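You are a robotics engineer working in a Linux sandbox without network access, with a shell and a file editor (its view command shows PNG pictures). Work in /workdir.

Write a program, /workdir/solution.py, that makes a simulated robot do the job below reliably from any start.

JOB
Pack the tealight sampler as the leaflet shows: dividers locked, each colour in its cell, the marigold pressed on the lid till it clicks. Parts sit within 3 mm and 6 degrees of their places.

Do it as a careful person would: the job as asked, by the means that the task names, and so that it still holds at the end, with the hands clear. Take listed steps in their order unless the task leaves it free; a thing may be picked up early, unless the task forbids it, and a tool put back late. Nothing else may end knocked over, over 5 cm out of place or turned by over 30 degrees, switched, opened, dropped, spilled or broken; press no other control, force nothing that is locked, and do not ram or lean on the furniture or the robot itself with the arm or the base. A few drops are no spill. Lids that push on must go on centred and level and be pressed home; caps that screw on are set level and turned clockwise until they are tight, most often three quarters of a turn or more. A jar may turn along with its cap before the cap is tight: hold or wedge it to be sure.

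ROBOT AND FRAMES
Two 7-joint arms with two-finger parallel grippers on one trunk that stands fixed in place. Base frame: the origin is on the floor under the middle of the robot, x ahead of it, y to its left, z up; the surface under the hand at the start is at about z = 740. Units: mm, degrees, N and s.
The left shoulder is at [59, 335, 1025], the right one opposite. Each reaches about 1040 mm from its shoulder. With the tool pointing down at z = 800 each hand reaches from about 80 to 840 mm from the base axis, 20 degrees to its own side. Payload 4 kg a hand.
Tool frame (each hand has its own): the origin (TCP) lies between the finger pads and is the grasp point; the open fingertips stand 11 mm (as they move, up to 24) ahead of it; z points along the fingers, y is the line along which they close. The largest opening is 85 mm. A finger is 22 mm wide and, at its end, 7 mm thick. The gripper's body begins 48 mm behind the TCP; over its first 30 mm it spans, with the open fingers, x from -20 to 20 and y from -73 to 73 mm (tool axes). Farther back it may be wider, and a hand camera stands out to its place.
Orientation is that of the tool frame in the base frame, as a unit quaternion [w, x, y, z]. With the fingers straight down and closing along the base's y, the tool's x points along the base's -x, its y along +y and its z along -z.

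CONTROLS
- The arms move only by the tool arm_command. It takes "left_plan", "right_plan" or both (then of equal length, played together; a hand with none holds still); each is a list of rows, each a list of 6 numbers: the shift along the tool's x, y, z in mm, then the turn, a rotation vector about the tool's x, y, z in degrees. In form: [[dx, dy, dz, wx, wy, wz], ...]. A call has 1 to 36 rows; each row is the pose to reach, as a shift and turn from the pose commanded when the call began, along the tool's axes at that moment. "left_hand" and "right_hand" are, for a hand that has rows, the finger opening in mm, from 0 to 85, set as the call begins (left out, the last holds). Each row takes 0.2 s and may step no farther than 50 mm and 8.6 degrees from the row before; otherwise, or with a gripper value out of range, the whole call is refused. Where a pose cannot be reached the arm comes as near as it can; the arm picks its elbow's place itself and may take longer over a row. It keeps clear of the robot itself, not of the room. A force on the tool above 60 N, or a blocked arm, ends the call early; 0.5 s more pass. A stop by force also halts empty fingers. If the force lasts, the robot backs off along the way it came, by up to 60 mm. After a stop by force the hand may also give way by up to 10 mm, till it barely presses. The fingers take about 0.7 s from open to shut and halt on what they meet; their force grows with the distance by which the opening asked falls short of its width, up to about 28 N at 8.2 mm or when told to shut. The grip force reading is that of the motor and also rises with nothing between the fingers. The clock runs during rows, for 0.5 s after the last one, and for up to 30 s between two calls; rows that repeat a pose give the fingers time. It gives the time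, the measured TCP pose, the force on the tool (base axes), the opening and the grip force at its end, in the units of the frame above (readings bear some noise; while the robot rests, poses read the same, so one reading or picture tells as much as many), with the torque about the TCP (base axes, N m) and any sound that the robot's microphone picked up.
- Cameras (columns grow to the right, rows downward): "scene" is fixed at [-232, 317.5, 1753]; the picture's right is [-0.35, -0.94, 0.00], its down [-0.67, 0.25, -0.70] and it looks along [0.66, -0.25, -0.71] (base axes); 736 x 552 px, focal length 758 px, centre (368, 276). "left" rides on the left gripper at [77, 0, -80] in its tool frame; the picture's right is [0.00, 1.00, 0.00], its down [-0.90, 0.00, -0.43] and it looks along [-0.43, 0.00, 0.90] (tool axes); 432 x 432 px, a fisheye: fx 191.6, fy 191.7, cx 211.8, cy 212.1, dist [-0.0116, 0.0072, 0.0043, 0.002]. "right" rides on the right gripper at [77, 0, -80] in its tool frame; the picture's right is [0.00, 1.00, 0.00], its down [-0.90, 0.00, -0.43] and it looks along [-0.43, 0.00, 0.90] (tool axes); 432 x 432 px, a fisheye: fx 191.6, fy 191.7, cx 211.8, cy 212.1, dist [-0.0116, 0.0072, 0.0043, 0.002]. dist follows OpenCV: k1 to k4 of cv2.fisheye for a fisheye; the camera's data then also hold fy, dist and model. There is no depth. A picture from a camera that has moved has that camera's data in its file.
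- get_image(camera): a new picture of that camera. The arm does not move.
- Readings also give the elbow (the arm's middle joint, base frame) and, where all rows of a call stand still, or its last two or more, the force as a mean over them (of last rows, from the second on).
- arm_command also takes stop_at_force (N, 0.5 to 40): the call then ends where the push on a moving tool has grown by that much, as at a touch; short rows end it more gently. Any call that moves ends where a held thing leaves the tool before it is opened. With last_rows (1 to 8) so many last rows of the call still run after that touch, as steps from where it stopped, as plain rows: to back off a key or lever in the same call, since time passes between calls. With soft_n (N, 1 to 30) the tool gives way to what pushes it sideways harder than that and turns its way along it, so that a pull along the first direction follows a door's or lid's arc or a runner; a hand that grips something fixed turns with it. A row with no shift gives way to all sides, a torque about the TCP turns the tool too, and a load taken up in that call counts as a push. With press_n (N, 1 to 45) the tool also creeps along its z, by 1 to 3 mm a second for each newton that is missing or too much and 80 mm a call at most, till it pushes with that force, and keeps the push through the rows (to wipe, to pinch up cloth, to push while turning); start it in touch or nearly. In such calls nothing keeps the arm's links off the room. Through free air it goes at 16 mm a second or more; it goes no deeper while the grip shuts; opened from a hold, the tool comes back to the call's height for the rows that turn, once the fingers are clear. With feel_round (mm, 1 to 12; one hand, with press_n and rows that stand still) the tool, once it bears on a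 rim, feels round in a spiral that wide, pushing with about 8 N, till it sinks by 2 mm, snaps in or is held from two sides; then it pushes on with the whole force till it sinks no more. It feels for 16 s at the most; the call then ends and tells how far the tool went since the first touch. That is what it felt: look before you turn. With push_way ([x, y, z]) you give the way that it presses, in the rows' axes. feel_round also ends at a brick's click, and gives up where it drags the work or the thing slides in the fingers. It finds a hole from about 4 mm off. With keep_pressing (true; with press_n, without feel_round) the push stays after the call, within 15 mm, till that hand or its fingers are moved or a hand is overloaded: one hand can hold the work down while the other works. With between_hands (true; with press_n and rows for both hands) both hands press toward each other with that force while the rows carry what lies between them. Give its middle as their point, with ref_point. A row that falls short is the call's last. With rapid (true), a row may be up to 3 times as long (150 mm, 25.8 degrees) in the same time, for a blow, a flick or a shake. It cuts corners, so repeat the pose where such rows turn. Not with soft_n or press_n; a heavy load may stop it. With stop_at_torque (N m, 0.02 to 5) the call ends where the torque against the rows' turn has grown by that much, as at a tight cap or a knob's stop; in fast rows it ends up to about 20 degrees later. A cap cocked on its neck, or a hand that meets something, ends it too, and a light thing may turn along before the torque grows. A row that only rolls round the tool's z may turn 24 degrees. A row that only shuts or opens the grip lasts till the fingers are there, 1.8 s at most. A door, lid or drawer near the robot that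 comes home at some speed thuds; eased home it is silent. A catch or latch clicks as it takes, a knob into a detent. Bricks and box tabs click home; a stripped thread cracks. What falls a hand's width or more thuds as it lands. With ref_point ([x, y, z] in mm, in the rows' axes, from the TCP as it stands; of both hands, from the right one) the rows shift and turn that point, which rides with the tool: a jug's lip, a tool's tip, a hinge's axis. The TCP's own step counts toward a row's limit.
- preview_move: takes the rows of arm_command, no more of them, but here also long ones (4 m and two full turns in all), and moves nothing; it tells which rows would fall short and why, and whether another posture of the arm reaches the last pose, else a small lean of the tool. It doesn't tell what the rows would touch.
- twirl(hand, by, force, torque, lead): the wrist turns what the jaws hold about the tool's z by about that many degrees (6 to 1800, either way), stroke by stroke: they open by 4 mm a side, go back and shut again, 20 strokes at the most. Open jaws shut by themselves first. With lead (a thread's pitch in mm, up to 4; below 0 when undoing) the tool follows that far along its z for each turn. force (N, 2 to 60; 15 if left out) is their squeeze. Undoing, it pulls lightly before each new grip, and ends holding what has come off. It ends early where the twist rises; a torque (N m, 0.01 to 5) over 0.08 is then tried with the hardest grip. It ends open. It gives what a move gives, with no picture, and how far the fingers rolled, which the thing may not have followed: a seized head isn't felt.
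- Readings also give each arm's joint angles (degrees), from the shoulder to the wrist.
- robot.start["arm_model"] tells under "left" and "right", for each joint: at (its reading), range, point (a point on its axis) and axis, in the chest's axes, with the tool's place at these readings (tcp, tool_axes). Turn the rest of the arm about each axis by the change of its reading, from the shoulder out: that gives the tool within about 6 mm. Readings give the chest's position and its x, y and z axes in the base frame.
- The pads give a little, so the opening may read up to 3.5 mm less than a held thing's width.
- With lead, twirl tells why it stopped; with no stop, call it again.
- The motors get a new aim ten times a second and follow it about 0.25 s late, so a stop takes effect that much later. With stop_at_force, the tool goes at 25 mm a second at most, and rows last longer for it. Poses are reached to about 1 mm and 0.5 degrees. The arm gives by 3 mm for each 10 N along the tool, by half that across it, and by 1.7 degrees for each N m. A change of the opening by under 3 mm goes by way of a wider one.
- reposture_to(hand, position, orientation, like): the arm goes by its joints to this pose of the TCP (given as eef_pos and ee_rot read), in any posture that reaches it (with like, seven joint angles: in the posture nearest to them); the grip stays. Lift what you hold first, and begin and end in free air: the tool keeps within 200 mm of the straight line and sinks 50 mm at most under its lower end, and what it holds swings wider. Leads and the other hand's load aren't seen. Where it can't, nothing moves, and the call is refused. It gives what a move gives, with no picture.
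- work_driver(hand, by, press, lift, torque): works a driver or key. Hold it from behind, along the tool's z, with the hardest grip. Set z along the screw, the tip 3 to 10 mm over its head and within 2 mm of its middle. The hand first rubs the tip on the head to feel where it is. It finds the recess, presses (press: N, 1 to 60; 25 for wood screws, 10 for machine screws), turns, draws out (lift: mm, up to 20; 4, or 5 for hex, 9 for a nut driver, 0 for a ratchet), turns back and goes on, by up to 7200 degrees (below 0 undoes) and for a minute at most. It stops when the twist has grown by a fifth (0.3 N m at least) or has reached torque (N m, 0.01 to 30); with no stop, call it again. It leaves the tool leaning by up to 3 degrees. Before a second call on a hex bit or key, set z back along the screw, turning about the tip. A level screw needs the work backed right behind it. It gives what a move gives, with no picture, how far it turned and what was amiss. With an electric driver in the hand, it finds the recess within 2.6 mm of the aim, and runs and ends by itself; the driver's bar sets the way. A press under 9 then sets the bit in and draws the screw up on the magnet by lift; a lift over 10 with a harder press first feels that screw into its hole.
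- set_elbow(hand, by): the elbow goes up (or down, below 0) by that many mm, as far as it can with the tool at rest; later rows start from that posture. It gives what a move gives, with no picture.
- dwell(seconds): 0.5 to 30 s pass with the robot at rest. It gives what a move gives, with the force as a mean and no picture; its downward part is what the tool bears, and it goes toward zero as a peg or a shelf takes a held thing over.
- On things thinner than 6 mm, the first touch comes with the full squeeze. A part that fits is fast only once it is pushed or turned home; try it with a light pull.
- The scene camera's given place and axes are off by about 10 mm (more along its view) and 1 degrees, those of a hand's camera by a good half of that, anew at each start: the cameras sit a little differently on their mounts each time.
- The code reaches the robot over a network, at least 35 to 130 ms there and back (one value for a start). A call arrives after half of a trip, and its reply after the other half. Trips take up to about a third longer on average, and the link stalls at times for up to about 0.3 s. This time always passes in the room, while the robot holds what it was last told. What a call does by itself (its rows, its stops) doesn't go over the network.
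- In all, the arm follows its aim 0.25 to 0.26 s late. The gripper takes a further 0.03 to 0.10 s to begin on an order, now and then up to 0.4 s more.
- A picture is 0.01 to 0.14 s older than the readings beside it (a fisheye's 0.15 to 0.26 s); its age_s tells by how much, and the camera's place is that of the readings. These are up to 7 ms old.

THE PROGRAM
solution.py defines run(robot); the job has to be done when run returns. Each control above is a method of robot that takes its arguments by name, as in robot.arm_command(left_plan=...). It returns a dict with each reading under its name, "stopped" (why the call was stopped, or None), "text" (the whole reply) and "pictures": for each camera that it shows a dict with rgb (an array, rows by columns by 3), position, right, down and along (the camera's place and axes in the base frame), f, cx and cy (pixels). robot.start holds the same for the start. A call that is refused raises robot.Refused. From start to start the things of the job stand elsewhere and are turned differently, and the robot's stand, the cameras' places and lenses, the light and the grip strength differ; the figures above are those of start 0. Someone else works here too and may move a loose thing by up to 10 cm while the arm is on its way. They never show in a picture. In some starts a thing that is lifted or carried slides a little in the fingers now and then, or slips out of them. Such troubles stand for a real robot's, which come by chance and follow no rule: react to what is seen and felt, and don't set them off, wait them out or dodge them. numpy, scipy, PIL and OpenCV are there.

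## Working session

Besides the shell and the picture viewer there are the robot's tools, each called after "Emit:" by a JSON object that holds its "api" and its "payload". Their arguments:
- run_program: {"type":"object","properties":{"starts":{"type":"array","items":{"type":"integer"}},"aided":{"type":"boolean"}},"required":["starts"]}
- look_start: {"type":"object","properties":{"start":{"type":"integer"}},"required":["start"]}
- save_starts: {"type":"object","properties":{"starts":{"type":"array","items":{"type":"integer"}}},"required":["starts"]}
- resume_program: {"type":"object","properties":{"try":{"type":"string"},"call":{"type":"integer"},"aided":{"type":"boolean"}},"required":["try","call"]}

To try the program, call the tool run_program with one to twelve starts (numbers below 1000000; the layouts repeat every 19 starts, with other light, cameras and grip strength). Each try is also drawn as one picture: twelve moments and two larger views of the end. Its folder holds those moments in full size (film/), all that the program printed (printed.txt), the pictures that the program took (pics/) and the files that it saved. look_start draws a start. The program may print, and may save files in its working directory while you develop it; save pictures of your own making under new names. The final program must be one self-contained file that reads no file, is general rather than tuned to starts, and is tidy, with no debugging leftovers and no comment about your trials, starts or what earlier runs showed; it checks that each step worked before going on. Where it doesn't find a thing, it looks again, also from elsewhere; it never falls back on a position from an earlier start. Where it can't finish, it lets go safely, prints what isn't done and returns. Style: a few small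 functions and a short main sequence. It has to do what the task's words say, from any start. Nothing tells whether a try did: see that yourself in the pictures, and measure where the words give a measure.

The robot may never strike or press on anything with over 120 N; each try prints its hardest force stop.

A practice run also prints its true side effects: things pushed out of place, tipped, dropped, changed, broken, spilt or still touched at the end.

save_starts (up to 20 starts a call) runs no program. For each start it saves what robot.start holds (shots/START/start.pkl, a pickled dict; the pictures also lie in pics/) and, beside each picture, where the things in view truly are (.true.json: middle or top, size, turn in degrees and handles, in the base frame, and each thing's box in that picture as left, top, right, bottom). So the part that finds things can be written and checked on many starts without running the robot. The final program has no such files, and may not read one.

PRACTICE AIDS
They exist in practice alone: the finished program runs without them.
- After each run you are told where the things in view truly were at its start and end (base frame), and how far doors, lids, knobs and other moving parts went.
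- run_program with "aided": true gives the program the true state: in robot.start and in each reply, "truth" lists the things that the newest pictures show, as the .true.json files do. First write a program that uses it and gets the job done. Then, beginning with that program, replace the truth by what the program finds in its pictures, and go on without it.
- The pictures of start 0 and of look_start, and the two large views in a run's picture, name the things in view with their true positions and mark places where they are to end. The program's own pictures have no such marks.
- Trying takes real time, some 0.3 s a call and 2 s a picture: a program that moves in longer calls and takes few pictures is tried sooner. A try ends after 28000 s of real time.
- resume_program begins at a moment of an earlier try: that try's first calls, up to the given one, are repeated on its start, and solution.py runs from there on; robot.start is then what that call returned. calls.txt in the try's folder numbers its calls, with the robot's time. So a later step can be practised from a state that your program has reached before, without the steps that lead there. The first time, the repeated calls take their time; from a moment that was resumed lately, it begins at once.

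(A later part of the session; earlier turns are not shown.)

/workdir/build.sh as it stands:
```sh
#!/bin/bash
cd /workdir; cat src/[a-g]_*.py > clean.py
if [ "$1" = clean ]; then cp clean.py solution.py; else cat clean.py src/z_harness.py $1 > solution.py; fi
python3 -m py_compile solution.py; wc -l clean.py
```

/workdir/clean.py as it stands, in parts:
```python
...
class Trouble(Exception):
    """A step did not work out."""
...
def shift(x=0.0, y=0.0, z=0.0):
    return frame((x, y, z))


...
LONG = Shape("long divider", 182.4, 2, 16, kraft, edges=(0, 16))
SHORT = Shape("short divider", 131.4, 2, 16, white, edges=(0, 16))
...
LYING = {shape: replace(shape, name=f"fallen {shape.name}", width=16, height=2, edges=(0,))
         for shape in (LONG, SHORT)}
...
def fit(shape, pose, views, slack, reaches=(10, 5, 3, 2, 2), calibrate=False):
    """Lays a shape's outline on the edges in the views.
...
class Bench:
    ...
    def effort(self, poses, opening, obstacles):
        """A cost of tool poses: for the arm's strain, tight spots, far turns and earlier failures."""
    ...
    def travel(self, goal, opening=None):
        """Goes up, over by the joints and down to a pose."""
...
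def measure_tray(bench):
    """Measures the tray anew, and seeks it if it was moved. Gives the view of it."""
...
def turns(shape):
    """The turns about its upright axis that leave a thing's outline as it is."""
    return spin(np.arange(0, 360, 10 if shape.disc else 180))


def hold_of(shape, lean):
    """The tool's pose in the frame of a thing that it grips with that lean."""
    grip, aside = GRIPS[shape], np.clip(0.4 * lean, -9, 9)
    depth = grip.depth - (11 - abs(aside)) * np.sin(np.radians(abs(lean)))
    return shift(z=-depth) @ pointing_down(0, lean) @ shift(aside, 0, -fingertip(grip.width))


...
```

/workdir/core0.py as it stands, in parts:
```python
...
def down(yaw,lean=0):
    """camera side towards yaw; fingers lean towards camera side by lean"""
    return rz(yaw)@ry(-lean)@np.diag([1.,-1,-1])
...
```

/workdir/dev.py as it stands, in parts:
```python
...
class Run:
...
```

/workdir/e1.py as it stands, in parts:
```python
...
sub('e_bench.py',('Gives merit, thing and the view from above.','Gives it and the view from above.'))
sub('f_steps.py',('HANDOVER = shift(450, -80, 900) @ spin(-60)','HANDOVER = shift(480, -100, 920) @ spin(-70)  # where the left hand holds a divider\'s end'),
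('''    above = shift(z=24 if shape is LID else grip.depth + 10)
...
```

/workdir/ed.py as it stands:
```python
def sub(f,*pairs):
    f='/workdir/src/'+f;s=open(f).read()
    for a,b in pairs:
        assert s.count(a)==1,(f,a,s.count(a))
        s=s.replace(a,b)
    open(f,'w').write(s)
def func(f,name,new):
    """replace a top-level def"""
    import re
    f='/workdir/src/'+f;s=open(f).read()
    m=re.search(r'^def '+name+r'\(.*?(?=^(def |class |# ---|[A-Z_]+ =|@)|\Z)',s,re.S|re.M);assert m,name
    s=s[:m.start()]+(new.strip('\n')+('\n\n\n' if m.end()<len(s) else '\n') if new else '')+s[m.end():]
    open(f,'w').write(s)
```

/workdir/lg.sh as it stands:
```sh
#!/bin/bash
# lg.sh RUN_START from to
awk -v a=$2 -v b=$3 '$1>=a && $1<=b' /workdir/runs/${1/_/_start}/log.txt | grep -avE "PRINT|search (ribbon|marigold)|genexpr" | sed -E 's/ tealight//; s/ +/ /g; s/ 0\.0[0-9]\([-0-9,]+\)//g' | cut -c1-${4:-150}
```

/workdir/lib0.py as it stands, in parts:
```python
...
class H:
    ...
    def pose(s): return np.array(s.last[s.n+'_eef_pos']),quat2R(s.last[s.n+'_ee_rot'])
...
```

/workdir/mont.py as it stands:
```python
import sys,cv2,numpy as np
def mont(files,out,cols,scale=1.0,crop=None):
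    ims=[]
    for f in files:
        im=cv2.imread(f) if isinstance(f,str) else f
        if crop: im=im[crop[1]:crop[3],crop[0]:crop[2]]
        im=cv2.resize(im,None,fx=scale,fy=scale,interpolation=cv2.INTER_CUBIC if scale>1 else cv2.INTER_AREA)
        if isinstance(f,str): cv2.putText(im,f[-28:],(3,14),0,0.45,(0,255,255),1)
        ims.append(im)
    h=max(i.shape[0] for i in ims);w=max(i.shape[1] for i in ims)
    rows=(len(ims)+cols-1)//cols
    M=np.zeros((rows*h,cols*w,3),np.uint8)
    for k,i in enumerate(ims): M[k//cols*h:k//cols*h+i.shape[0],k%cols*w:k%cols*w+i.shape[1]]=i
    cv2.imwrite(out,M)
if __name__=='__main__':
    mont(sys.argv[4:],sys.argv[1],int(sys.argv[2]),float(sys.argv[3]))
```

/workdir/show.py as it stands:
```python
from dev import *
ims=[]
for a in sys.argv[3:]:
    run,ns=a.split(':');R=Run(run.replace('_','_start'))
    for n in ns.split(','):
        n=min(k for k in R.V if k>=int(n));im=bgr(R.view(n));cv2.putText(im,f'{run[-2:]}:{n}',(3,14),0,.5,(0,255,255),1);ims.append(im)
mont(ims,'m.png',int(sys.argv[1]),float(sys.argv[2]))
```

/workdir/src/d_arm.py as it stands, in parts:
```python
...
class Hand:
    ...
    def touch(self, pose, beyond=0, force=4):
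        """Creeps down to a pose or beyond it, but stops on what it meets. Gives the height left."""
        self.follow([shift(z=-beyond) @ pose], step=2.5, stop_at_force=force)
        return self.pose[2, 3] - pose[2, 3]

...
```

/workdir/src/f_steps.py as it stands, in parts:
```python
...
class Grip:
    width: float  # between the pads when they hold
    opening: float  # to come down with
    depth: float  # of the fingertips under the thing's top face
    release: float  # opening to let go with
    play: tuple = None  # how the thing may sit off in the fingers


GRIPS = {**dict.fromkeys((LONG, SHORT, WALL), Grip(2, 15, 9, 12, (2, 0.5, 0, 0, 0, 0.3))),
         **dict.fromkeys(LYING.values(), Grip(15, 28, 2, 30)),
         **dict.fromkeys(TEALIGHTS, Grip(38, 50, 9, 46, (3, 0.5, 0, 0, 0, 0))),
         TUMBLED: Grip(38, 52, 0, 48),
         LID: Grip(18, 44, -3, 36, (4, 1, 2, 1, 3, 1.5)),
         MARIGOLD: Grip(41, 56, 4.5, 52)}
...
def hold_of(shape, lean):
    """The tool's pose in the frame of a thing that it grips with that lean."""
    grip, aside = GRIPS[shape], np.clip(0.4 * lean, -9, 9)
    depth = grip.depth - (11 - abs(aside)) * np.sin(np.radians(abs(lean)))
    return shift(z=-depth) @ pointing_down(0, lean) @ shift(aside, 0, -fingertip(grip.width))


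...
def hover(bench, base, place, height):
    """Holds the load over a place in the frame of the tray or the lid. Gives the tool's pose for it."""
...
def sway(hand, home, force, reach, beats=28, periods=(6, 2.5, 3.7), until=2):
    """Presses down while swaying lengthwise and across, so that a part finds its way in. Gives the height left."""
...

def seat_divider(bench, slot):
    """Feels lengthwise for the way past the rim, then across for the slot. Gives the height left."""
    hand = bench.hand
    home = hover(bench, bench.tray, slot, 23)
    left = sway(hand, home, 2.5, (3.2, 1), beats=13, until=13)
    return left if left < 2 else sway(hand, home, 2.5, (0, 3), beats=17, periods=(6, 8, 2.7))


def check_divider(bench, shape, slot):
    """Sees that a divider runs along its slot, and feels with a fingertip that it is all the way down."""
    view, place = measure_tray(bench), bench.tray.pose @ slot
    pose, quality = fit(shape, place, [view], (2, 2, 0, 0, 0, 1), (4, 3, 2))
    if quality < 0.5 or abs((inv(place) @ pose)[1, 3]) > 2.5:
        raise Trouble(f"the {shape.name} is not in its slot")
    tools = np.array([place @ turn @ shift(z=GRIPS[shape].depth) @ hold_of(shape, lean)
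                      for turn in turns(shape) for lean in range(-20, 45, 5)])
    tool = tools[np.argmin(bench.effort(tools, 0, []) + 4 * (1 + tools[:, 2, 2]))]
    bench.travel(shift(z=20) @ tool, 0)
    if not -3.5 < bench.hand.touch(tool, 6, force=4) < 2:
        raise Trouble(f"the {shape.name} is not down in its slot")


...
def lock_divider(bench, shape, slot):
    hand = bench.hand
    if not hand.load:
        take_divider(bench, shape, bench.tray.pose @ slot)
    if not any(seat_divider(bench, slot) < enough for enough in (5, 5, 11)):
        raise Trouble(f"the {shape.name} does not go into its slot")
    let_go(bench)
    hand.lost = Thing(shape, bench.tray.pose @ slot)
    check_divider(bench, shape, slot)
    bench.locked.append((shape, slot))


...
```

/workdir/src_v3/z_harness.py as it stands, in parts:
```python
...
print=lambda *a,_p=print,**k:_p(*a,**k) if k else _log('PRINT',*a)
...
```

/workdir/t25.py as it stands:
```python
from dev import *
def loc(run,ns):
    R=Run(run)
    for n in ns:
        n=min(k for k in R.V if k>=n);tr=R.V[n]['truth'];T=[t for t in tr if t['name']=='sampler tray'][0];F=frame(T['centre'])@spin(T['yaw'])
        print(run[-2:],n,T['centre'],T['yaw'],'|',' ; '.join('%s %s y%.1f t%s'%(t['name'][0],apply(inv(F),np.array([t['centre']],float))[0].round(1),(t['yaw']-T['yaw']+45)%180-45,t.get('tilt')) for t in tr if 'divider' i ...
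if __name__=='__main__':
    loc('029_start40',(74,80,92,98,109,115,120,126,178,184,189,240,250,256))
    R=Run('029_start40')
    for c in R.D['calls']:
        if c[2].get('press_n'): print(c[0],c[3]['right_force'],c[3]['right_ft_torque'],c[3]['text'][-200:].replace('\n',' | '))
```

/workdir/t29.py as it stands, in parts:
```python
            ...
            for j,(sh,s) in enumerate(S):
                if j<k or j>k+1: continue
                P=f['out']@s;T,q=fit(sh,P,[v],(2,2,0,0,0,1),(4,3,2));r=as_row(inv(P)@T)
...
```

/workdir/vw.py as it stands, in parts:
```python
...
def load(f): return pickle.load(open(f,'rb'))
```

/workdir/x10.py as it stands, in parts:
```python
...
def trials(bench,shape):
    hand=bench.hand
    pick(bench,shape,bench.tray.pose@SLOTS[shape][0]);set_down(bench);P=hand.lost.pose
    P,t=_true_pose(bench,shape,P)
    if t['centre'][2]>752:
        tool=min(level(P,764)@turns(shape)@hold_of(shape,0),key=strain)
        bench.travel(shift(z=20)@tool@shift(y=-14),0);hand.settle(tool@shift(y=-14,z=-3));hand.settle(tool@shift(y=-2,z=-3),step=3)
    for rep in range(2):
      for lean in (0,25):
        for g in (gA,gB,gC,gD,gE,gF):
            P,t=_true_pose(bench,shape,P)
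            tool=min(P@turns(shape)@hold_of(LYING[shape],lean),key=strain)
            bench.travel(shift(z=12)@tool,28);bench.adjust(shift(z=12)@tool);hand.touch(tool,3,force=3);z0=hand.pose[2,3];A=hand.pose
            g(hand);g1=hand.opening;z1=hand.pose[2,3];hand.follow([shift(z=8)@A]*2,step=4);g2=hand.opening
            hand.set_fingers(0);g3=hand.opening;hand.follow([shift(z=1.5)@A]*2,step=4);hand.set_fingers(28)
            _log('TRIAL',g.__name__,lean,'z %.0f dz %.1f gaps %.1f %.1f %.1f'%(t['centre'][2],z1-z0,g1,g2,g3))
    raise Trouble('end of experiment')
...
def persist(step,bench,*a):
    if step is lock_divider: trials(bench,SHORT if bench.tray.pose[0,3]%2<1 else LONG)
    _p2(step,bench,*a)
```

```bash
cd /workdir; for d in runs/033_*; do echo $d; grep -h "TRIAL\|PICK\|TROUBLE\|CRASH" $d/log.txt | cut -c11-100; done
```

```text
runs/033_start20
PICK short divider
TRIAL gA 0 z 749 dz 0.5 gaps 16.0 16.0 16.0
TRIAL gB 0 z 749 dz 0.5 gaps 16.0 16.0 16.0
TRIAL gC 0 z 749 dz 0.5 gaps 16.2 16.2 16.2
TRIAL gD 0 z 749 dz 0.6 gaps 16.3 16.3 16.3
TRIAL gE 0 z 749 dz 0.2 gaps 15.9 15.9 15.9
TRIAL gF 0 z 749 dz 0.7 gaps 16.1 16.1 16.1
TRIAL gA 25 z 749 dz 0.4 gaps 15.9 15.9 15.9
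TRIAL gB 25 z 749 dz 0.7 gaps 16.3 16.3 16.3
TRIAL gC 25 z 749 dz 0.5 gaps 15.9 15.9 15.9
TRIAL gD 25 z 749 dz 0.3 gaps 16.1 16.1 16.1
TRIAL gE 25 z 749 dz 0.4 gaps 16.0 16.0 16.0
TRIAL gF 25 z 749 dz 0.4 gaps 16.2 16.2 16.2
TRIAL gA 0 z 749 dz 0.7 gaps 15.8 15.8 15.8
TRIAL gB 0 z 749 dz 0.6 gaps 16.3 16.3 16.3
TRIAL gC 0 z 749 dz 0.4 gaps 15.8 15.8 15.8
TRIAL gD 0 z 749 dz 0.7 gaps 16.1 16.1 16.1
TRIAL gE 0 z 749 dz 0.5 gaps 15.9 15.9 15.9
TRIAL gF 0 z 749 dz 0.5 gaps 15.7 15.7 15.7
TRIAL gA 25 z 749 dz 0.5 gaps 16.1 16.1 16.1
TRIAL gB 25 z 749 dz 0.5 gaps 15.8 15.8 15.8
TRIAL gC 25 z 749 dz 0.4 gaps 16.1 16.1 16.1
TRIAL gD 25 z 749 dz 0.5 gaps 16.1 16.1 16.1
TRIAL gE 25 z 749 dz 0.6 gaps 16.0 16.0 16.0
TRIAL gF 25 z 749 dz 0.5 gaps 16.5 16.5 16.5
TROUBLE end of experiment [-88  48 -21 102 -19  28  93]
runs/033_start39
PICK long divider
TRIAL gA 0 z 749 dz -0.1 gaps 0.0 0.0 0.0
TRIAL gB 0 z 749 dz 0.0 gaps 12.4 12.4 0.1
TRIAL gC 0 z 749 dz 0.6 gaps 15.6 15.6 15.6
TRIAL gD 0 z 749 dz 2.5 gaps 13.4 12.6 0.0
TRIAL gE 0 z 749 dz 0.6 gaps 16.2 16.2 16.2
TRIAL gF 0 z 749 dz 0.6 gaps 16.1 16.1 16.1
TRIAL gA 25 z 749 dz 1.9 gaps 0.1 0.1 0.1
TRIAL gB 25 z 749 dz 0.7 gaps 14.2 12.4 0.0
TRIAL gC 25 z 749 dz 1.5 gaps 0.0 0.0 0.0
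TRIAL gD 25 z 749 dz 0.5 gaps 14.0 12.0 0.1
TRIAL gE 25 z 749 dz 0.4 gaps 16.0 16.0 16.0
TRIAL gF 25 z 749 dz 0.3 gaps 14.9 14.9 0.0
TRIAL gA 0 z 749 dz 0.7 gaps 16.0 16.0 16.0
TRIAL gB 0 z 749 dz 0.5 gaps 16.2 16.2 16.2
TRIAL gC 0 z 749 dz 0.5 gaps 16.0 16.0 16.0
TRIAL gD 0 z 749 dz 0.5 gaps 16.2 16.2 16.2
TRIAL gE 0 z 749 dz 0.5 gaps 16.0 16.0 16.0
TRIAL gF 0 z 749 dz 0.5 gaps 16.0 16.0 16.0
TRIAL gA 25 z 749 dz 0.5 gaps 16.0 16.0 16.0
TRIAL gB 25 z 749 dz 0.7 gaps 16.0 16.0 16.0
TRIAL gC 25 z 749 dz 1.8 gaps 0.0 0.0 0.0
TRIAL gD 25 z 749 dz 1.2 gaps 12.6 11.9 0.0
TRIAL gE 25 z 749 dz 1.8 gaps 0.2 0.2 0.2
TRIAL gF 25 z 749 dz 0.5 gaps 15.7 14.6 0.0
TROUBLE end of experiment [  15   39   18  126   35   25 -131]
runs/033_start41
PICK short divider
TRIAL gA 0 z 749 dz 0.6 gaps 15.9 15.9 15.9
TRIAL gB 0 z 749 dz 0.5 gaps 16.1 16.1 16.1
TRIAL gC 0 z 749 dz 0.7 gaps 16.1 16.1 16.1
TRIAL gD 0 z 749 dz 0.6 gaps 15.9 15.9 15.9
TRIAL gE 0 z 749 dz 0.6 gaps 16.0 16.0 16.0
TRIAL gF 0 z 749 dz 0.5 gaps 15.8 15.8 15.8
TRIAL gA 25 z 749 dz 0.5 gaps 15.9 15.9 15.9
TRIAL gB 25 z 749 dz 0.7 gaps 16.2 16.2 16.2
TRIAL gC 25 z 749 dz 0.5 gaps 15.8 16.0 16.0
TRIAL gD 25 z 749 dz 0.4 gaps 16.3 16.3 16.3
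TRIAL gE 25 z 749 dz 0.4 gaps 16.1 16.1 16.1
TRIAL gF 25 z 749 dz 0.6 gaps 15.9 15.9 15.9
TRIAL gA 0 z 749 dz 0.5 gaps 15.8 15.8 15.8
TRIAL gB 0 z 749 dz 0.7 gaps 16.0 16.0 16.0
TRIAL gC 0 z 749 dz 0.6 gaps 15.9 15.9 15.9
TRIAL gD 0 z 749 dz 0.3 gaps 15.9 15.9 15.9
TRIAL gE 0 z 749 dz 0.7 gaps 16.0 16.0 16.0
TRIAL gF 0 z 749 dz 0.5 gaps 16.1 16.1 16.1
TRIAL gA 25 z 749 dz 0.5 gaps 16.1 16.1 16.1
TRIAL gB 25 z 749 dz 0.7 gaps 16.1 16.1 16.1
TRIAL gC 25 z 749 dz 0.4 gaps 15.9 15.9 15.9
TRIAL gD 25 z 749 dz 0.5 gaps 15.8 15.8 15.8
TRIAL gE 25 z 749 dz 0.1 gaps 15.9 15.9 15.9
TRIAL gF 25 z 749 dz 0.5 gaps 15.7 15.7 15.7
TROUBLE end of experiment [-82  49 -20  98 -19  27  85]
runs/033_start52
PICK short divider
TRIAL gA 0 z 749 dz 0.5 gaps 15.7 15.7 15.7
TRIAL gB 0 z 749 dz 0.6 gaps 16.3 16.3 16.3
TRIAL gC 0 z 749 dz 0.4 gaps 15.9 15.9 15.9
TRIAL gD 0 z 749 dz 0.5 gaps 16.0 16.0 16.0
TRIAL gE 0 z 749 dz 0.5 gaps 15.9 15.9 15.9
TRIAL gF 0 z 749 dz 0.5 gaps 15.9 15.9 15.9
TRIAL gA 25 z 749 dz 0.5 gaps 16.0 16.0 16.0
TRIAL gB 25 z 749 dz 0.7 gaps 16.0 16.0 16.0
TRIAL gC 25 z 749 dz 0.5 gaps 16.0 16.0 16.0
TRIAL gD 25 z 749 dz 0.5 gaps 16.2 16.2 16.2
TRIAL gE 25 z 749 dz 0.4 gaps 16.2 16.2 16.2
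TRIAL gF 25 z 749 dz 0.5 gaps 16.1 16.1 16.1
TRIAL gA 0 z 749 dz 0.7 gaps 16.2 16.2 16.2
TRIAL gB 0 z 749 dz 0.8 gaps 16.2 16.2 15.6
TRIAL gC 0 z 749 dz 0.5 gaps 16.0 16.0 16.0
TRIAL gD 0 z 749 dz 0.5 gaps 16.0 16.0 16.0
TRIAL gE 0 z 749 dz 0.7 gaps 16.0 16.0 16.0
TRIAL gF 0 z 749 dz 0.4 gaps 16.2 16.2 16.2
TRIAL gA 25 z 749 dz 0.8 gaps 16.1 16.1 16.1
TRIAL gB 25 z 749 dz 0.7 gaps 16.0 16.0 16.0
TRIAL gC 25 z 749 dz 0.5 gaps 16.0 16.0 16.0
TRIAL gD 25 z 749 dz 0.4 gaps 15.9 15.9 15.9
TRIAL gE 25 z 749 dz 0.5 gaps 16.1 16.1 16.1
TRIAL gF 25 z 749 dz 0.5 gaps 16.0 16.0 16.0
TROUBLE end of experiment [-88  47 -19 102 -22  28  97]
runs/033_start56
PICK short divider
TRIAL gA 0 z 749 dz 0.5 gaps 16.0 16.0 16.0
TRIAL gB 0 z 749 dz 0.5 gaps 15.9 15.9 15.9
TRIAL gC 0 z 749 dz 0.8 gaps 15.6 15.6 15.6
TRIAL gD 0 z 749 dz 0.4 gaps 15.9 15.9 15.9
TRIAL gE 0 z 749 dz 0.5 gaps 15.7 15.7 15.7
TRIAL gF 0 z 749 dz 0.4 gaps 16.1 16.1 16.1
TRIAL gA 25 z 749 dz 0.5 gaps 15.9 15.9 15.9
TRIAL gB 25 z 749 dz 0.5 gaps 16.0 16.0 16.0
TRIAL gC 25 z 749 dz 0.5 gaps 16.0 16.0 16.0
TRIAL gD 25 z 749 dz 0.6 gaps 15.8 15.8 15.8
TRIAL gE 25 z 749 dz 0.4 gaps 15.9 15.9 15.9
TRIAL gF 25 z 749 dz 0.5 gaps 16.0 16.0 16.0
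TRIAL gA 0 z 749 dz 0.8 gaps 16.0 16.0 16.0
TRIAL gB 0 z 749 dz 0.5 gaps 16.2 16.2 16.2
TRIAL gC 0 z 749 dz 0.9 gaps 16.2 16.2 16.2
TRIAL gD 0 z 749 dz 0.4 gaps 16.2 16.2 0.0
TRIAL gE 0 z 749 dz 0.6 gaps 16.2 16.2 16.2
TRIAL gF 0 z 749 dz 0.5 gaps 16.2 16.2 16.2
TRIAL gA 25 z 749 dz 0.5 gaps 16.2 16.2 16.2
TRIAL gB 25 z 749 dz 0.5 gaps 16.1 16.1 16.1
TRIAL gC 25 z 749 dz 0.7 gaps 16.0 16.0 16.0
TRIAL gD 25 z 749 dz 0.5 gaps 16.0 16.0 16.0
TRIAL gE 25 z 749 dz 0.4 gaps 16.1 16.1 16.1
TRIAL gF 25 z 749 dz 0.5 gaps 16.0 16.0 16.0
TROUBLE end of experiment [-77  43 -17 113 -36  10  81]
```

```bash
cd /workdir; python3 - <<'E'
s=open('x10.py').read()
s=s.replace("""    for rep in range(2):
      for lean in (0,25):
        for g in (gA,gB,gC,gD,gE,gF):""","""    for rep in range(3):
      for lean in (0,25):
        for g,off in ((gA,0),(gA,22.5),(gE,0),(gE,22.5)):""").replace("P@turns(shape)@hold_of(LYING","P@turns(shape)@shift(off)@hold_of(LYING").replace("g.__name__,lean,","g.__name__,off,lean,").replace("SHORT if bench.tray.pose[0,3]%2<1 else LONG","LONG")
open('x10.py','w').write(s)
E
./build.sh x10.py
```

```text
1435 clean.py
```

Emit:
{"api": "run_program", "payload": {"starts": [56,41,38], "aided": true}}

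```text
start 56: the program ran to its end; ended at 653 s after 345 calls; force stops 0; side effects: none; picture: runs/034_start56/film.png
truly, at the start (base frame, mm): sampler tray middle [490.0, -477.0, 758.0], turned 97.0 degrees; long divider middle [334.0, -450.0, 760.0], turned -90.0 degrees; long divider middle [374.0, -450.0, 760.0], turned -90.0 degrees; short divider middle [369.0, -623.0, 760.0], turned 0.0 degrees; short divider middle [369.0, -665.0, 760.0], turned 0.0 degrees; short divider middle [369.0, -707.0, 760.0], turned 0.0 degrees; rose tealight middle [583.0, -253.0, 756.0], turned 72.0 degrees; lavender tealight middle [626.0, -85.0, 756.0], turned -91.0 degrees; mint tealight middle [580.0, -152.0, 756.0], turned 94.0 degrees; rose tealight middle [480.0, -312.0, 756.0], turned 79.0 degrees; lavender tealight middle [644.0, -157.0, 753.0], turned 125.0 degrees; mint tealight middle [271.0, -284.0, 754.0], turned 67.0 degrees; mint tealight middle [494.0, -241.0, 756.0], turned -100.0 degrees; lavender tealight middle [275.0, -155.0, 756.0], turned 140.0 degrees; rose tealight middle [346.0, -172.0, 756.0], turned 125.0 degrees; mint tealight middle [513.0, -182.0, 756.0], turned -178.0 degrees
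truly, at the end (base frame, mm): sampler tray middle [516.0, -432.0, 758.0], turned 97.0 degrees; long divider middle [334.0, -450.0, 760.0], turned -90.0 degrees; long divider middle [477.0, -224.0, 749.0], turned -104.0 degrees; short divider middle [369.0, -623.0, 760.0], turned 0.0 degrees; short divider middle [369.0, -665.0, 760.0], turned 0.0 degrees; short divider middle [369.0, -707.0, 760.0], turned 0.0 degrees; rose tealight middle [583.0, -253.0, 756.0], turned 72.0 degrees; lavender tealight middle [626.0, -85.0, 756.0], turned -91.0 degrees; mint tealight middle [580.0, -152.0, 756.0], turned 94.0 degrees; rose tealight middle [486.0, -314.0, 756.0], turned 83.0 degrees; lavender tealight middle [644.0, -157.0, 753.0], turned 125.0 degrees; mint tealight middle [271.0, -284.0, 754.0], turned 67.0 degrees; mint tealight middle [506.0, -250.0, 756.0], turned -120.0 degrees; lavender tealight middle [275.0, -155.0, 755.0], turned 140.0 degrees; rose tealight middle [346.0, -172.0, 756.0], turned 125.0 degrees; mint tealight middle [528.0, -180.0, 756.0], turned -156.0 degrees

start 41: the program ran to its end; ended at 579 s after 317 calls; force stops 0; side effects: none; picture: runs/034_start41/film.png
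truly, at the start (base frame, mm): sampler tray middle [493.0, -414.0, 758.0], turned 6.0 degrees; long divider middle [334.0, -450.0, 760.0], turned -90.0 degrees; long divider middle [374.0, -450.0, 760.0], turned -90.0 degrees; short divider middle [369.0, -623.0, 760.0], turned 0.0 degrees; short divider middle [369.0, -665.0, 760.0], turned 0.0 degrees; short divider middle [369.0, -707.0, 760.0], turned 0.0 degrees; rose tealight middle [274.0, -370.0, 755.0], turned 12.0 degrees; lavender tealight middle [528.0, -160.0, 756.0], turned -173.0 degrees; mint tealight middle [527.0, -76.0, 756.0], turned 44.0 degrees; rose tealight middle [365.0, -287.0, 756.0], turned 120.0 degrees; lavender tealight middle [646.0, -168.0, 753.0], turned -163.0 degrees; mint tealight middle [485.0, -286.0, 756.0], turned 100.0 degrees; mint tealight middle [586.0, -181.0, 756.0], turned -9.0 degrees; lavender tealight middle [274.0, -210.0, 755.0], turned -101.0 degrees; rose tealight middle [606.0, -281.0, 756.0], turned -164.0 degrees; mint tealight middle [285.0, -146.0, 756.0], turned 156.0 degrees
truly, at the end (base frame, mm): sampler tray middle [493.0, -414.0, 758.0], turned 6.0 degrees; long divider middle [334.0, -450.0, 760.0], turned -90.0 degrees; long divider middle [476.0, -226.0, 749.0], turned -100.0 degrees; short divider middle [369.0, -623.0, 760.0], turned 0.0 degrees; short divider middle [369.0, -665.0, 760.0], turned 0.0 degrees; short divider middle [369.0, -707.0, 760.0], turned 0.0 degrees; rose tealight middle [274.0, -370.0, 755.0], turned 12.0 degrees; lavender tealight middle [528.0, -160.0, 756.0], turned -173.0 degrees; mint tealight middle [527.0, -76.0, 756.0], turned 44.0 degrees; rose tealight middle [365.0, -287.0, 756.0], turned 120.0 degrees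; lavender tealight middle [646.0, -168.0, 753.0], turned -163.0 degrees; mint tealight middle [535.0, -216.0, 756.0], turned 102.0 degrees; mint tealight middle [586.0, -181.0, 756.0], turned -9.0 degrees; lavender tealight middle [274.0, -210.0, 755.0], turned -101.0 degrees; rose tealight middle [606.0, -281.0, 756.0], turned -164.0 degrees; mint tealight middle [285.0, -146.0, 756.0], turned 156.0 degrees

start 38: the program ran to its end; ended at 572 s after 314 calls; force stops 0; side effects: none; picture: runs/034_start38/film.png
truly, at the start (base frame, mm): sampler tray middle [710.0, -68.0, 758.0], turned -45.0 degrees; long divider middle [590.0, -188.0, 760.0], turned -45.0 degrees; long divider middle [618.0, -160.0, 760.0], turned -45.0 degrees; short divider middle [737.0, -286.0, 760.0], turned 45.0 degrees; short divider middle [767.0, -315.0, 760.0], turned 45.0 degrees; short divider middle [796.0, -345.0, 760.0], turned 45.0 degrees; rose tealight middle [410.0, -4.0, 756.0], turned -66.0 degrees; lavender tealight middle [535.0, -48.0, 756.0], turned -146.0 degrees; mint tealight middle [467.0, 140.0, 756.0], turned 38.0 degrees; rose tealight middle [563.0, 48.0, 756.0], turned 8.0 degrees; lavender tealight middle [315.0, -2.0, 754.0], turned -95.0 degrees; mint tealight middle [411.0, -102.0, 754.0], turned -122.0 degrees; mint tealight middle [551.0, 156.0, 756.0], turned -67.0 degrees; lavender tealight middle [608.0, 224.0, 754.0], turned 94.0 degrees; rose tealight middle [528.0, 278.0, 756.0], turned 44.0 degrees; mint tealight middle [659.0, 113.0, 756.0], turned 149.0 degrees
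truly, at the end (base frame, mm): sampler tray middle [710.0, -68.0, 758.0], turned -45.0 degrees; long divider middle [590.0, -188.0, 760.0], turned -45.0 degrees; long divider middle [498.0, -30.0, 749.0], turned -74.0 degrees; short divider middle [737.0, -286.0, 760.0], turned 45.0 degrees; short divider middle [767.0, -315.0, 760.0], turned 45.0 degrees; short divider middle [796.0, -345.0, 760.0], turned 45.0 degrees; rose tealight middle [410.0, -4.0, 756.0], turned -66.0 degrees; lavender tealight middle [538.0, -48.0, 756.0], turned -153.0 degrees; mint tealight middle [467.0, 140.0, 756.0], turned 38.0 degrees; rose tealight middle [563.0, 48.0, 756.0], turned 8.0 degrees; lavender tealight middle [315.0, -2.0, 754.0], turned -95.0 degrees; mint tealight middle [411.0, -102.0, 753.0], turned -122.0 degrees; mint tealight middle [551.0, 156.0, 756.0], turned -67.0 degrees; lavender tealight middle [608.0, 224.0, 754.0], turned 94.0 degrees; rose tealight middle [529.0, 278.0, 756.0], turned 44.0 degrees; mint tealight middle [659.0, 113.0, 756.0], turned 149.0 degrees
```

```bash
cd /workdir; for d in runs/034_*; do echo $d; grep -h "TRIAL\|TROUBLE\|CRASH" $d/log.txt | cut -c17-100 | sort | paste - - ; done
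```

```text
runs/034_start38
E end of experiment [ 10  51 -21  93 -15  36  96]	gA 0 0 z 749 dz 0.6 gaps 16.0 16.0 16.0
gA 0 0 z 749 dz 0.9 gaps 16.0 15.5 15.8	gA 0 0 z 749 dz 0.9 gaps 16.0 16.0 16.0
gA 0 25 z 749 dz 0.5 gaps 16.1 16.1 16.1	gA 0 25 z 749 dz 1.9 gaps 0.0 0.0 0.0
gA 0 25 z 749 dz 2.0 gaps 0.0 0.0 0.0	gA 22.5 0 z 749 dz 0.5 gaps 16.0 16.0 16.0
gA 22.5 0 z 749 dz 0.7 gaps 15.8 15.8 15.8	gA 22.5 0 z 749 dz 0.7 gaps 16.0 16.0 16.0
gA 22.5 25 z 749 dz 0.5 gaps 16.0 16.0 16.0	gA 22.5 25 z 749 dz 0.5 gaps 16.1 16.1 16.1
gA 22.5 25 z 749 dz 0.6 gaps 15.6 15.6 15.6	gE 0 0 z 749 dz 0.3 gaps 16.1 16.1 16.1
gE 0 0 z 749 dz 0.6 gaps 15.8 15.8 15.8	gE 0 0 z 749 dz 0.6 gaps 16.4 16.4 16.4
gE 0 25 z 749 dz 0.5 gaps 15.9 15.9 15.9	gE 0 25 z 749 dz 0.9 gaps 7.5 7.5 7.5
gE 0 25 z 749 dz 1.1 gaps 7.8 7.8 7.8	gE 22.5 0 z 749 dz 0.3 gaps 16.0 16.0 16.0
gE 22.5 0 z 749 dz 0.4 gaps 15.8 15.8 15.8	gE 22.5 0 z 749 dz 0.8 gaps 15.9 15.9 15.9
gE 22.5 25 z 749 dz 0.2 gaps 16.2 16.2 16.2	gE 22.5 25 z 749 dz 0.4 gaps 16.0 16.0 16.0
gE 22.5 25 z 749 dz 0.5 gaps 16.0 16.0 16.0	
runs/034_start41
E end of experiment [-12  42 -16 115 -37  24 114]	gA 0 0 z 749 dz 0.5 gaps 15.8 15.8 15.8
gA 0 0 z 749 dz 0.5 gaps 16.1 16.1 16.1	gA 0 0 z 749 dz 0.6 gaps 16.0 16.0 16.0
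gA 0 25 z 749 dz 1.7 gaps 0.0 0.0 0.0	gA 0 25 z 749 dz 1.7 gaps 0.1 0.1 0.1
gA 0 25 z 749 dz 1.8 gaps 0.1 0.1 0.1	gA 22.5 0 z 749 dz 0.5 gaps 15.8 15.8 15.8
gA 22.5 0 z 749 dz 0.5 gaps 16.0 16.0 16.0	gA 22.5 0 z 749 dz 0.5 gaps 16.1 16.1 16.1
gA 22.5 25 z 749 dz 0.5 gaps 15.8 15.8 15.8	gA 22.5 25 z 749 dz 0.5 gaps 16.1 16.1 16.1
gA 22.5 25 z 749 dz 0.5 gaps 16.2 16.2 16.2	gE 0 0 z 749 dz 0.5 gaps 16.1 16.1 16.1
gE 0 0 z 749 dz 0.5 gaps 16.1 16.1 16.1	gE 0 0 z 749 dz 0.6 gaps 15.7 15.7 15.7
gE 0 25 z 749 dz 0.4 gaps 16.0 16.0 16.0	gE 0 25 z 749 dz 0.9 gaps 7.8 7.8 7.8
gE 0 25 z 749 dz 1.4 gaps 0.0 0.0 0.0	gE 22.5 0 z 749 dz 0.5 gaps 15.9 15.9 15.9
gE 22.5 0 z 749 dz 0.5 gaps 15.9 15.9 15.9	gE 22.5 0 z 749 dz 0.6 gaps 15.8 15.8 15.8
gE 22.5 25 z 749 dz 0.4 gaps 16.1 16.1 16.1	gE 22.5 25 z 749 dz 0.5 gaps 15.9 15.9 15.9
gE 22.5 25 z 749 dz 0.5 gaps 16.1 16.1 16.1	
runs/034_start56
E end of experiment [-16  43 -23 116 -26  19 102]	E the views of the tray do not agree [ 4 32 22 96 14 60 68]
gA 0 0 z 749 dz -0.1 gaps 0.0 0.0 0.0	gA 0 0 z 749 dz 0.5 gaps 15.8 15.8 15.8
gA 0 0 z 749 dz 0.6 gaps 16.1 16.1 16.1	gA 0 25 z 749 dz 0.5 gaps 16.3 16.3 16.3
gA 0 25 z 749 dz 1.7 gaps 0.0 0.0 0.0	gA 0 25 z 749 dz 1.8 gaps 0.0 0.0 0.0
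gA 22.5 0 z 749 dz 0.5 gaps 16.3 16.3 16.3	gA 22.5 0 z 749 dz 0.6 gaps 16.0 16.0 16.0
gA 22.5 0 z 749 dz 0.8 gaps 15.8 15.8 15.8	gA 22.5 25 z 749 dz 0.4 gaps 15.9 15.9 15.9
gA 22.5 25 z 749 dz 0.5 gaps 16.1 16.1 16.1	gA 22.5 25 z 749 dz 0.6 gaps 16.1 16.1 16.1
gE 0 0 z 749 dz -8.8 gaps 0.2 0.2 0.2	gE 0 0 z 749 dz 0.5 gaps 16.2 16.2 16.2
gE 0 0 z 749 dz 0.5 gaps 16.3 16.3 16.3	gE 0 25 z 749 dz 1.0 gaps 7.0 7.0 7.0
gE 0 25 z 749 dz 1.4 gaps 0.0 0.0 0.0	gE 0 25 z 749 dz 1.4 gaps 6.8 6.8 6.8
gE 22.5 0 z 749 dz 0.2 gaps 15.8 15.8 15.8	gE 22.5 0 z 749 dz 0.4 gaps 15.6 15.6 15.6
gE 22.5 0 z 749 dz 0.5 gaps 15.9 15.9 15.9	gE 22.5 25 z 749 dz 0.4 gaps 15.8 15.8 15.8
gE 22.5 25 z 749 dz 0.5 gaps 16.1 16.1 16.1	gE 22.5 25 z 749 dz 0.5 gaps 16.2 16.2 16.2
```

```bash
cd /workdir; sed -e 's/if j<k or j>k+1: continue/if j>=k: continue/; s/j==k,e/True,e/; s/t29.npy/t32.npy/; /empty/d' t29.py > t32.py; python3 t32.py
```

```text
long 176 q [0.89 0.92 0.95 0.96] dx [0.74 1.8  2.27] dy [0.2  0.46 0.6 ] yaw [0.05 0.19 0.3 ]
short 82 q [0.91 0.93 0.94 0.96] dx [0.11 1.79 2.26] dy [0.29 0.99 5.  ] yaw [0.19 0.59 0.86]
[[ 30.    56.   131.     3.     1.    10.62   1.     1.19  -5.     0.86]]
```

```bash
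cd /workdir; cat > e.py <<'E'
from ed import *
func('f_steps.py','seat_divider','''def seat_divider(bench, slot):
    """Feels mostly lengthwise for the way past the rim, then across for the slot. Gives the height left."""
    hand = bench.hand
    home = hover(bench, bench.tray, slot, 24)
    left = sway(hand, home, 2.5, (3.2, 1.3), beats=28 if hand.load.shape is LONG else 13, until=13)
    return left if left < 2 else sway(hand, home, 2.5, (0, 3), beats=17, periods=(6, 8, 2.7))
''')
func('f_steps.py','check_divider','''def see_dividers(bench, dividers):
    """Checks that each of these dividers runs along its slot."""
    view = measure_tray(bench)
    for shape, slot in dividers:
        pose, quality = fit(shape, bench.tray.pose @ slot, [view], (2, 2, 0, 0, 0, 1), (4, 3, 2))
        if quality < 0.5 or abs((inv(bench.tray.pose @ slot) @ pose)[1, 3]) > 2.5:
            raise Trouble(f"a {shape.name} is not in its slot")


def feel_divider(bench, shape, slot):
    """Pushes on a divider's middle with a fingertip, and checks that it is all the way down."""
    tools = np.array([bench.tray.pose @ slot @ turn @ shift(z=GRIPS[shape].depth) @ hold_of(shape, lean)
                      for turn in turns(shape) for lean in range(-20, 45, 5)])
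    tool = tools[np.argmin(bench.effort(tools, 0, []) + 4 * (1 + tools[:, 2, 2]))]
    bench.travel(shift(z=20) @ tool, 0)
    if not -3.5 < bench.hand.touch(tool, 6, force=4) < 2:
        raise Trouble(f"the {shape.name} is not down in its slot")
''')
sub('f_steps.py',('for enough in (5, 5, 11)','for enough in (5, 11)'),
('    check_divider(bench, shape, slot)\n','    see_dividers(bench, [*bench.locked, (shape, slot)])\n    feel_divider(bench, shape, slot)\n'),
("    play: tuple = None  # how the thing may sit off in the fingers\n","    play: tuple = None  # how the thing may sit off in the fingers\n    along: float = 0  # from the thing's middle, to keep off a notch\n"),
("         **dict.fromkeys(LYING.values(), Grip(15, 28, 2, 30)),\n","         LYING[LONG]: Grip(15, 28, 2, 30, along=22.5),\n         LYING[SHORT]: Grip(15, 28, 2, 30),\n"),
("return shift(z=-depth) @ pointing_down","return shift(grip.along, 0, -depth) @ pointing_down"))
E
python3 e.py; cat x6.py; cat x7.py; cat x8.py; ./lg.sh 032_41 468 475; ./lg.sh 032_40 150 190
```

```text
_hover=hover;_done=set()
def hover(bench,base,place,height):
    hand=bench.hand;key=place.tobytes()
    if key not in _done and hand.load.shape in RACKS:
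        _done.add(key)
        if rng.random()<0.8:
            a=bench.cleared(hand.aim);b=shift(z=27)@home_for(bench,base.pose@place)
            f=rng.choice([0,0.15,0.3,0.5,0.7,0.85,1.0]);f+=rng.normal()*0.03;r=rng.choice([0,-25,25])
            row=as_row(inv(a)@b);at=lambda f:bench.cleared(a@frame(row[:3]*f,row[3:]*f)@roll(r))
            bench.travel(at(f));load=hand.load;hand.load=None
            hand.follow([at(f+0.15),at(f+0.15)],step=20,opening=14)
            hand.lost=Thing(load.shape,hand.pose@load.pose)
            raise Trouble('injected drop f %.2f r %d'%(f,r))
    return _hover(bench,base,place,height)
def _run(robot):
    global rng
    bench = Bench(robot)
    rng=np.random.default_rng(int(abs(robot.start['right_eef_pos'][0]*1000+robot.start['right_eef_pos'][2]*10)))
    try:
        park(bench.helper);find_mat(bench);bench.hand.straighten()
        persist(survey, bench);persist(draw_tray_near, bench)
        for shape, slots in SLOTS.items():
            for slot in slots: persist(lock_divider, bench, shape, slot)
        print("Done.")
    except Trouble as trouble:
        print(f"Not done: {trouble}");give_up(bench)
_hover=hover;_done=set()
def hover(bench,base,place,height):
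    hand=bench.hand;key=place.tobytes()
    if key not in _done and hand.load.shape not in RACKS:
        _done.add(key)
        if rng.random()<(0.55 if hand.load.shape in TEALIGHTS else 1):
            a=bench.cleared(hand.aim);b=bench.cleared(shift(z=height)@home_for(bench,base.pose@place))
            J=joints(a),joints(b);D=max(apart(a,b),30)
            f=np.clip(1-rng.uniform(15,190)/D,0,1)
            def at(f):
                T=tool_pose((J[0]+np.clip(f,0,1)*(J[1]-J[0]))[None])[0];T[2,3]=a[2,3]+f*(b[2,3]-a[2,3]);return bench.cleared(T)
            bench.travel(at(f-30/D));load=hand.load;hand.load=None
            hand.follow([at(f+30/D),at(f+30/D)],step=20,opening=GRIPS[load.shape].release+4)
            hand.lost=Thing(load.shape,hand.pose@load.pose)
            raise Trouble('injected drop %s f %.2f'%(load.shape.name,f))
    return _hover(bench,base,place,height)
_run0=_run
def _run(robot):
    global rng
    rng=np.random.default_rng(int(abs(robot.start['right_eef_pos'][0]*1000+robot.start['right_eef_pos'][2]*10+robot.start['right_force'][0]*1e4)))
    _run0(robot)
_p2=persist
def persist(step,bench,*a):
    try: _p2(step,bench,*a)
    except Trouble:
        if step is not fill_cell: raise
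        _log('SKIP cell',a[0]);give_up(bench)
_hover=hover;_done=set()
def hover(bench,base,place,height):
    hand=bench.hand;key=place.tobytes()
    if key not in _done and hand.load.shape in TEALIGHTS:
        _done.add(key);u=rng.random();shape=hand.load.shape
        if u<0.5:
            P,N=TRAY.outline();i=rng.integers(len(P));spot=P[i]+N[i]*rng.uniform(-12,16)
            if u<0.15: spot=np.array([rng.uniform(-85,85),rng.uniform(-60,60),0])
            b=bench.cleared(home_for(bench,base.pose@shift(*spot)));d=spin(rng.uniform(0,360))[:3,0]*rng.uniform(0,25)
            bench.travel(bench.cleared(frame(-d)@b));load=hand.load;hand.load=None
            hand.follow([bench.cleared(frame(d)@b)]*2,step=20,opening=GRIPS[load.shape].release+4)
            hand.lost=Thing(load.shape,hand.pose@load.pose)
            raise Trouble('injected drop %s at %s'%(load.shape.name,spot[:2].round()))
        if u<0.66:
            set_down(bench);t=bench.loose[-1];t,view=inspect(bench,t,None);t.pose=fit(shape,t.pose,[view],(5,5,0,0,0,0))[0]
            turn_up(bench,t,t.middle()@roll(180))
            if u<0.58:
                t,view=inspect(bench,bench.loose[-1],None);turn_up(bench,t,measure_tumbled(bench,t)@roll(180))
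            raise Trouble('injected turn %s %.2f'%(shape.name,u))
    return _hover(bench,base,place,height)
_run0=_run
def _run(robot):
    global rng
    rng=np.random.default_rng(int(abs(robot.start['right_eef_pos'][0]*1000+robot.start['right_eef_pos'][2]*10+robot.start['right_force'][0]*1e4)))
    _run0(robot)
_p2=persist
def persist(step,bench,*a):
    if step is close_lid:
        hand=bench.hand;place=bench.tray.pose@CELLS[5][1]
        tool=easiest_release(bench,ROSE,place,shift(z=9)@hold_of(ROSE,0))[1]
        bench.travel(shift(z=20)@tool,0);_log('NOTE wick touch',hand.touch(tool,5,force=2))
        hand.follow([shift(z=20)@tool]*2,opening=22);hand.touch(shift(z=2.5)@tool,0,force=2);hand.set_fingers(0);_log('NOTE wick gap',hand.opening);hand.set_fingers(20)
        raise Trouble('end of experiment')
    try: _p2(step,bench,*a)
    except Trouble:
        if step is not fill_cell: raise
        _log('SKIP cell',a[0]);give_up(bench)
 468 1157 search short divider 0.20(445,-262) 0.16(441,-292) 0.16(461,-228)
 468 1157 search fallen short divider 0.29(441,-274) 0.25(459,-226) 0.21(433,-304)
 468 1157 NOTE found fallen short divider [ 444. -267. 750. -107. 0.] vs true [-0.2 -0.3 -0.1] yaw 0.1 tilt 90
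 468 1157 plan lean -0 skew 0 span 394 effort 8.2
 471 1175 touch 3 left 6.0 stopped err [ 1.2 -1.2 -6. 0.2 -0.1 -0. ] gap 28.3 q [ -8 116 10 28 55]
 471 1175 TROUBLE the fingers met something on their way to the fallen short divider [ 4 36 -8 116 10 28 55]
 150 402 fit still_there tray q1.00 [ 437 -444 769 92 0] d [-0.4 -0.3 -0. ] vs true [-0. -0.2 0.6] yaw 0.0 tilt 0 
 153 410 sway 2.5 left 10.2 err [ -1.3 0.5 -10.2 0.1 0. 0.2] gap 2.0
 156 422 sway 2.5 left 8.8 err [-1.4 0.4 -8.7 0.1 0.2 0.3] gap 2.0
 158 426 fit measure_tray tray q1.00 [ 437 -448 769 92 0] d [-4.7 -0.4 -0.4] vs true [0.2 0.5 0.6] yaw -0.3 tilt 0 
 158 426 TRIAL long 1 0 -3 8.8 24.3 -4.7 -0.4 -0.4
 158 426 STEP lock_divider long divider
 160 431 fit still_there tray q1.00 [ 437 -449 769 92 0] d [-0.7 0.1 0.2] vs true [ 0.1 -0.2 0.6] yaw -0.2 tilt 0 
 162 435 sway 2.5 left 11.7 err [ -2.4 -0.1 -11.5 -0.1 0. -0.4] gap 2.0
 165 447 sway 2.5 left 11.3 err [ -1.8 0.1 -11.2 -0.1 -0.1 0.4] gap 2.0
 167 449 fit still_there tray q0.90 [ 437 -450 769 92 0] d [-1.3 0.2 0.1] vs true [0. 1.2 0.6] yaw -0.2 tilt 0 
 169 453 sway 2.5 left 11.7 err [ -1.5 -0.2 -11.7 -0.2 0.1 -0.1] gap 2.0
 172 465 sway 2.5 left 11.2 err [ -1.8 -0.3 -11.1 0.1 0.1 -0.1] gap 2.0
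 174 467 fit still_there tray q0.93 [ 436 -451 769 92 0] d [-2.7 1.6 -0. ] vs true [-0.3 1.8 0.6] yaw 0.6 tilt 0 
 176 472 fit measure_tray tray q0.98 [ 436 -453 769 91 0] d [-4.3 1.5 -0.2] vs true [-0.1 0.2 0.6] yaw 0.4 tilt 0 
 181 487 sway 2.5 left 12.8 err [ -3.6 -0.4 -12.4 0.2 0.2 0. ] gap 2.0
 184 499 sway 2.5 left 12.2 err [ -2. -0. -12.1 -0.2 -0.1 -0.1] gap 2.0
 184 499 TROUBLE the long divider does not go into its slot [-14 35 17 115 -29 40 -35]
 186 503 fit measure_tray tray q1.00 [ 436 -458 769 92 0] d [-5.1 0.4 0.7] vs true [-0.4 0. 0.6] yaw 0.1 tilt 0 
 188 508 fit still_there tray q1.00 [ 436 -459 769 92 0] d [-0.7 0. 0. ] vs true [-0.4 -0.7 0.6] yaw 0.1 tilt 0 
 190 513 sway 2.5 left 12.2 err [ -2.9 -0.1 -11.9 0.2 -0.1 0.2] gap 2.0
```

```bash
cd /workdir; ./lg.sh 032_40 190 235; python3 - <<'E'
from dev import *
import t25
t25.loc('032_start40',(150,158,160,167,174,186,188,195,202,209))
R=Run('032_start40')
for n in (188,195,202):
    n=min(k for k in R.V if k>=n);print(n,[(t['centre'],t.get('tilt')) for t in R.V[n]['truth'] if 'long' in t['name']],R.V[n]['tool'][:3,3])
E
python3 show.py 3 1.4 032_40:160,186,188
```

```text
 190 513 sway 2.5 left 12.2 err [ -2.9 -0.1 -11.9 0.2 -0.1 0.2] gap 2.0
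 193 525 sway 2.5 left 11.7 err [ -1.6 0.3 -11.6 -0.2 0. 0.1] gap 2.0
 195 527 fit still_there tray q0.92 [ 436 -460 769 92 0] d [-2.2 -0.2 -0.2] vs true [-0.1 0.8 0.6] yaw -0.1 tilt 0 
 197 531 fit measure_tray tray q1.00 [ 436 -461 769 92 0] d [-3.2 -0.2 0.4] vs true [-0.1 -0.2 0.6] yaw 0.5 tilt 0 
 200 540 sway 2.5 left 11.8 err [ -2.6 -0.7 -11.5 -0.2 -0.2 -0.3] gap 2.0
 203 552 sway 2.5 left 11.4 err [ -1.8 -0. -11.3 0. 0.1 -0.2] gap 2.0
 206 555 fit still_there tray q0.95 [ 435 -463 769 93 0] d [-2. 0.7 0.2] vs true [-0.7 1.8 0.6] yaw -0.3 tilt 0 
 209 561 fit measure_tray tray q1.00 [ 435 -465 769 93 0] d [-3.4 0.8 0.3] vs true [-0.7 0.4 0.6] yaw -0.3 tilt 0 
 212 570 sway 2.5 left 11.4 err [ -2.3 -0.7 -11.2 0.2 -0.2 -0.2] gap 2.0
 215 582 sway 2.5 left 2.3 err [-0.3 1.1 -2.3 -0.4 -0.1 0.2] gap 2.0
 219 590 fit measure_tray tray q1.00 [ 433 -465 769 93 0] d [-0.1 2. 0. ] vs true [0.3 0.2 0.6] yaw -0.2 tilt 0 
 219 590 fit check_divider long q0.99 [ 411 -466 767 93 0] d [ 0.1 -0.4 -0.1] vs true [ 0.2 0.2 -0. ] yaw -0.3 tilt 0 
 221 597 touch 4 left -0.3 stopped err [-0.1 -0.1 0.3 -0.1 0.1 -0.1] gap 0.1 q [ 19 118 -26 35 -37]
 221 597 STEP lock_divider long divider
 221 597 PICK long divider
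 221 597 plan lean -15 skew 0 span 304 effort 0.1
 223 599 fit measure long q0.99 [ 285 -450 768 90 0] d [-1. -3. -0.] vs true [0.5 0.1 0. ] yaw -0.0 tilt 0 
 223 599 plan lean -15 skew 0 span 307 effort 0.0
 226 606 touch 3 left -0.7 err [-0.8 2.1 0.9 -0.2 -0. 0.2] gap 14.2 q [ 16 134 -37 32 -11]
 231 613 fit still_there tray q0.99 [ 434 -466 769 93 0] d [-1. -0.2 -0. ] vs true [ 0.6 -0.8 0.6] yaw -0.2 tilt 0 
 234 620 sway 2.5 left 1.6 err [-0.1 0.1 -1.6 -0. 0.1 0. ] gap 2.2
40 150 [437.0, -444.0, 758.0] -88.0 | l [ 0.9 26.  23. ] y0.0 t3
40 158 [437.0, -449.0, 758.0] -88.0 | 
40 160 [437.0, -449.0, 758.0] -88.0 | l [ -0.8 -22.   19. ] y0.0 t6
40 167 [437.0, -451.0, 758.0] -88.0 | l [ -4.8 -21.8  20. ] y0.0 t6
40 174 [436.0, -453.0, 758.0] -89.0 | l [ -5.4 -22.9  19. ] y1.0 t6
40 186 [436.0, -458.0, 758.0] -88.0 | 
40 188 [436.0, -458.0, 758.0] -88.0 | l [  1.2 -24.1  21. ] y0.0 t5
40 195 [436.0, -461.0, 758.0] -88.0 | l [ -3.8 -23.9  21. ] y0.0 t6
40 206 [436.0, -465.0, 758.0] -87.0 | l [ -4.1 -21.8  18. ] y0.0 t6
40 209 [436.0, -465.0, 758.0] -87.0 | 
188 [([284.0, -450.0, 760.0], 0), ([412.0, -460.0, 779.0], 5)] [ 412.5 -459.9  806.9]
195 [([284.0, -450.0, 760.0], 0), ([412.0, -458.0, 779.0], 6)] [ 411.9 -457.6  806.9]
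206 [([284.0, -450.0, 760.0], 0), ([414.0, -462.0, 776.0], 6)] [ 413.3 -462.3  803.7]
```

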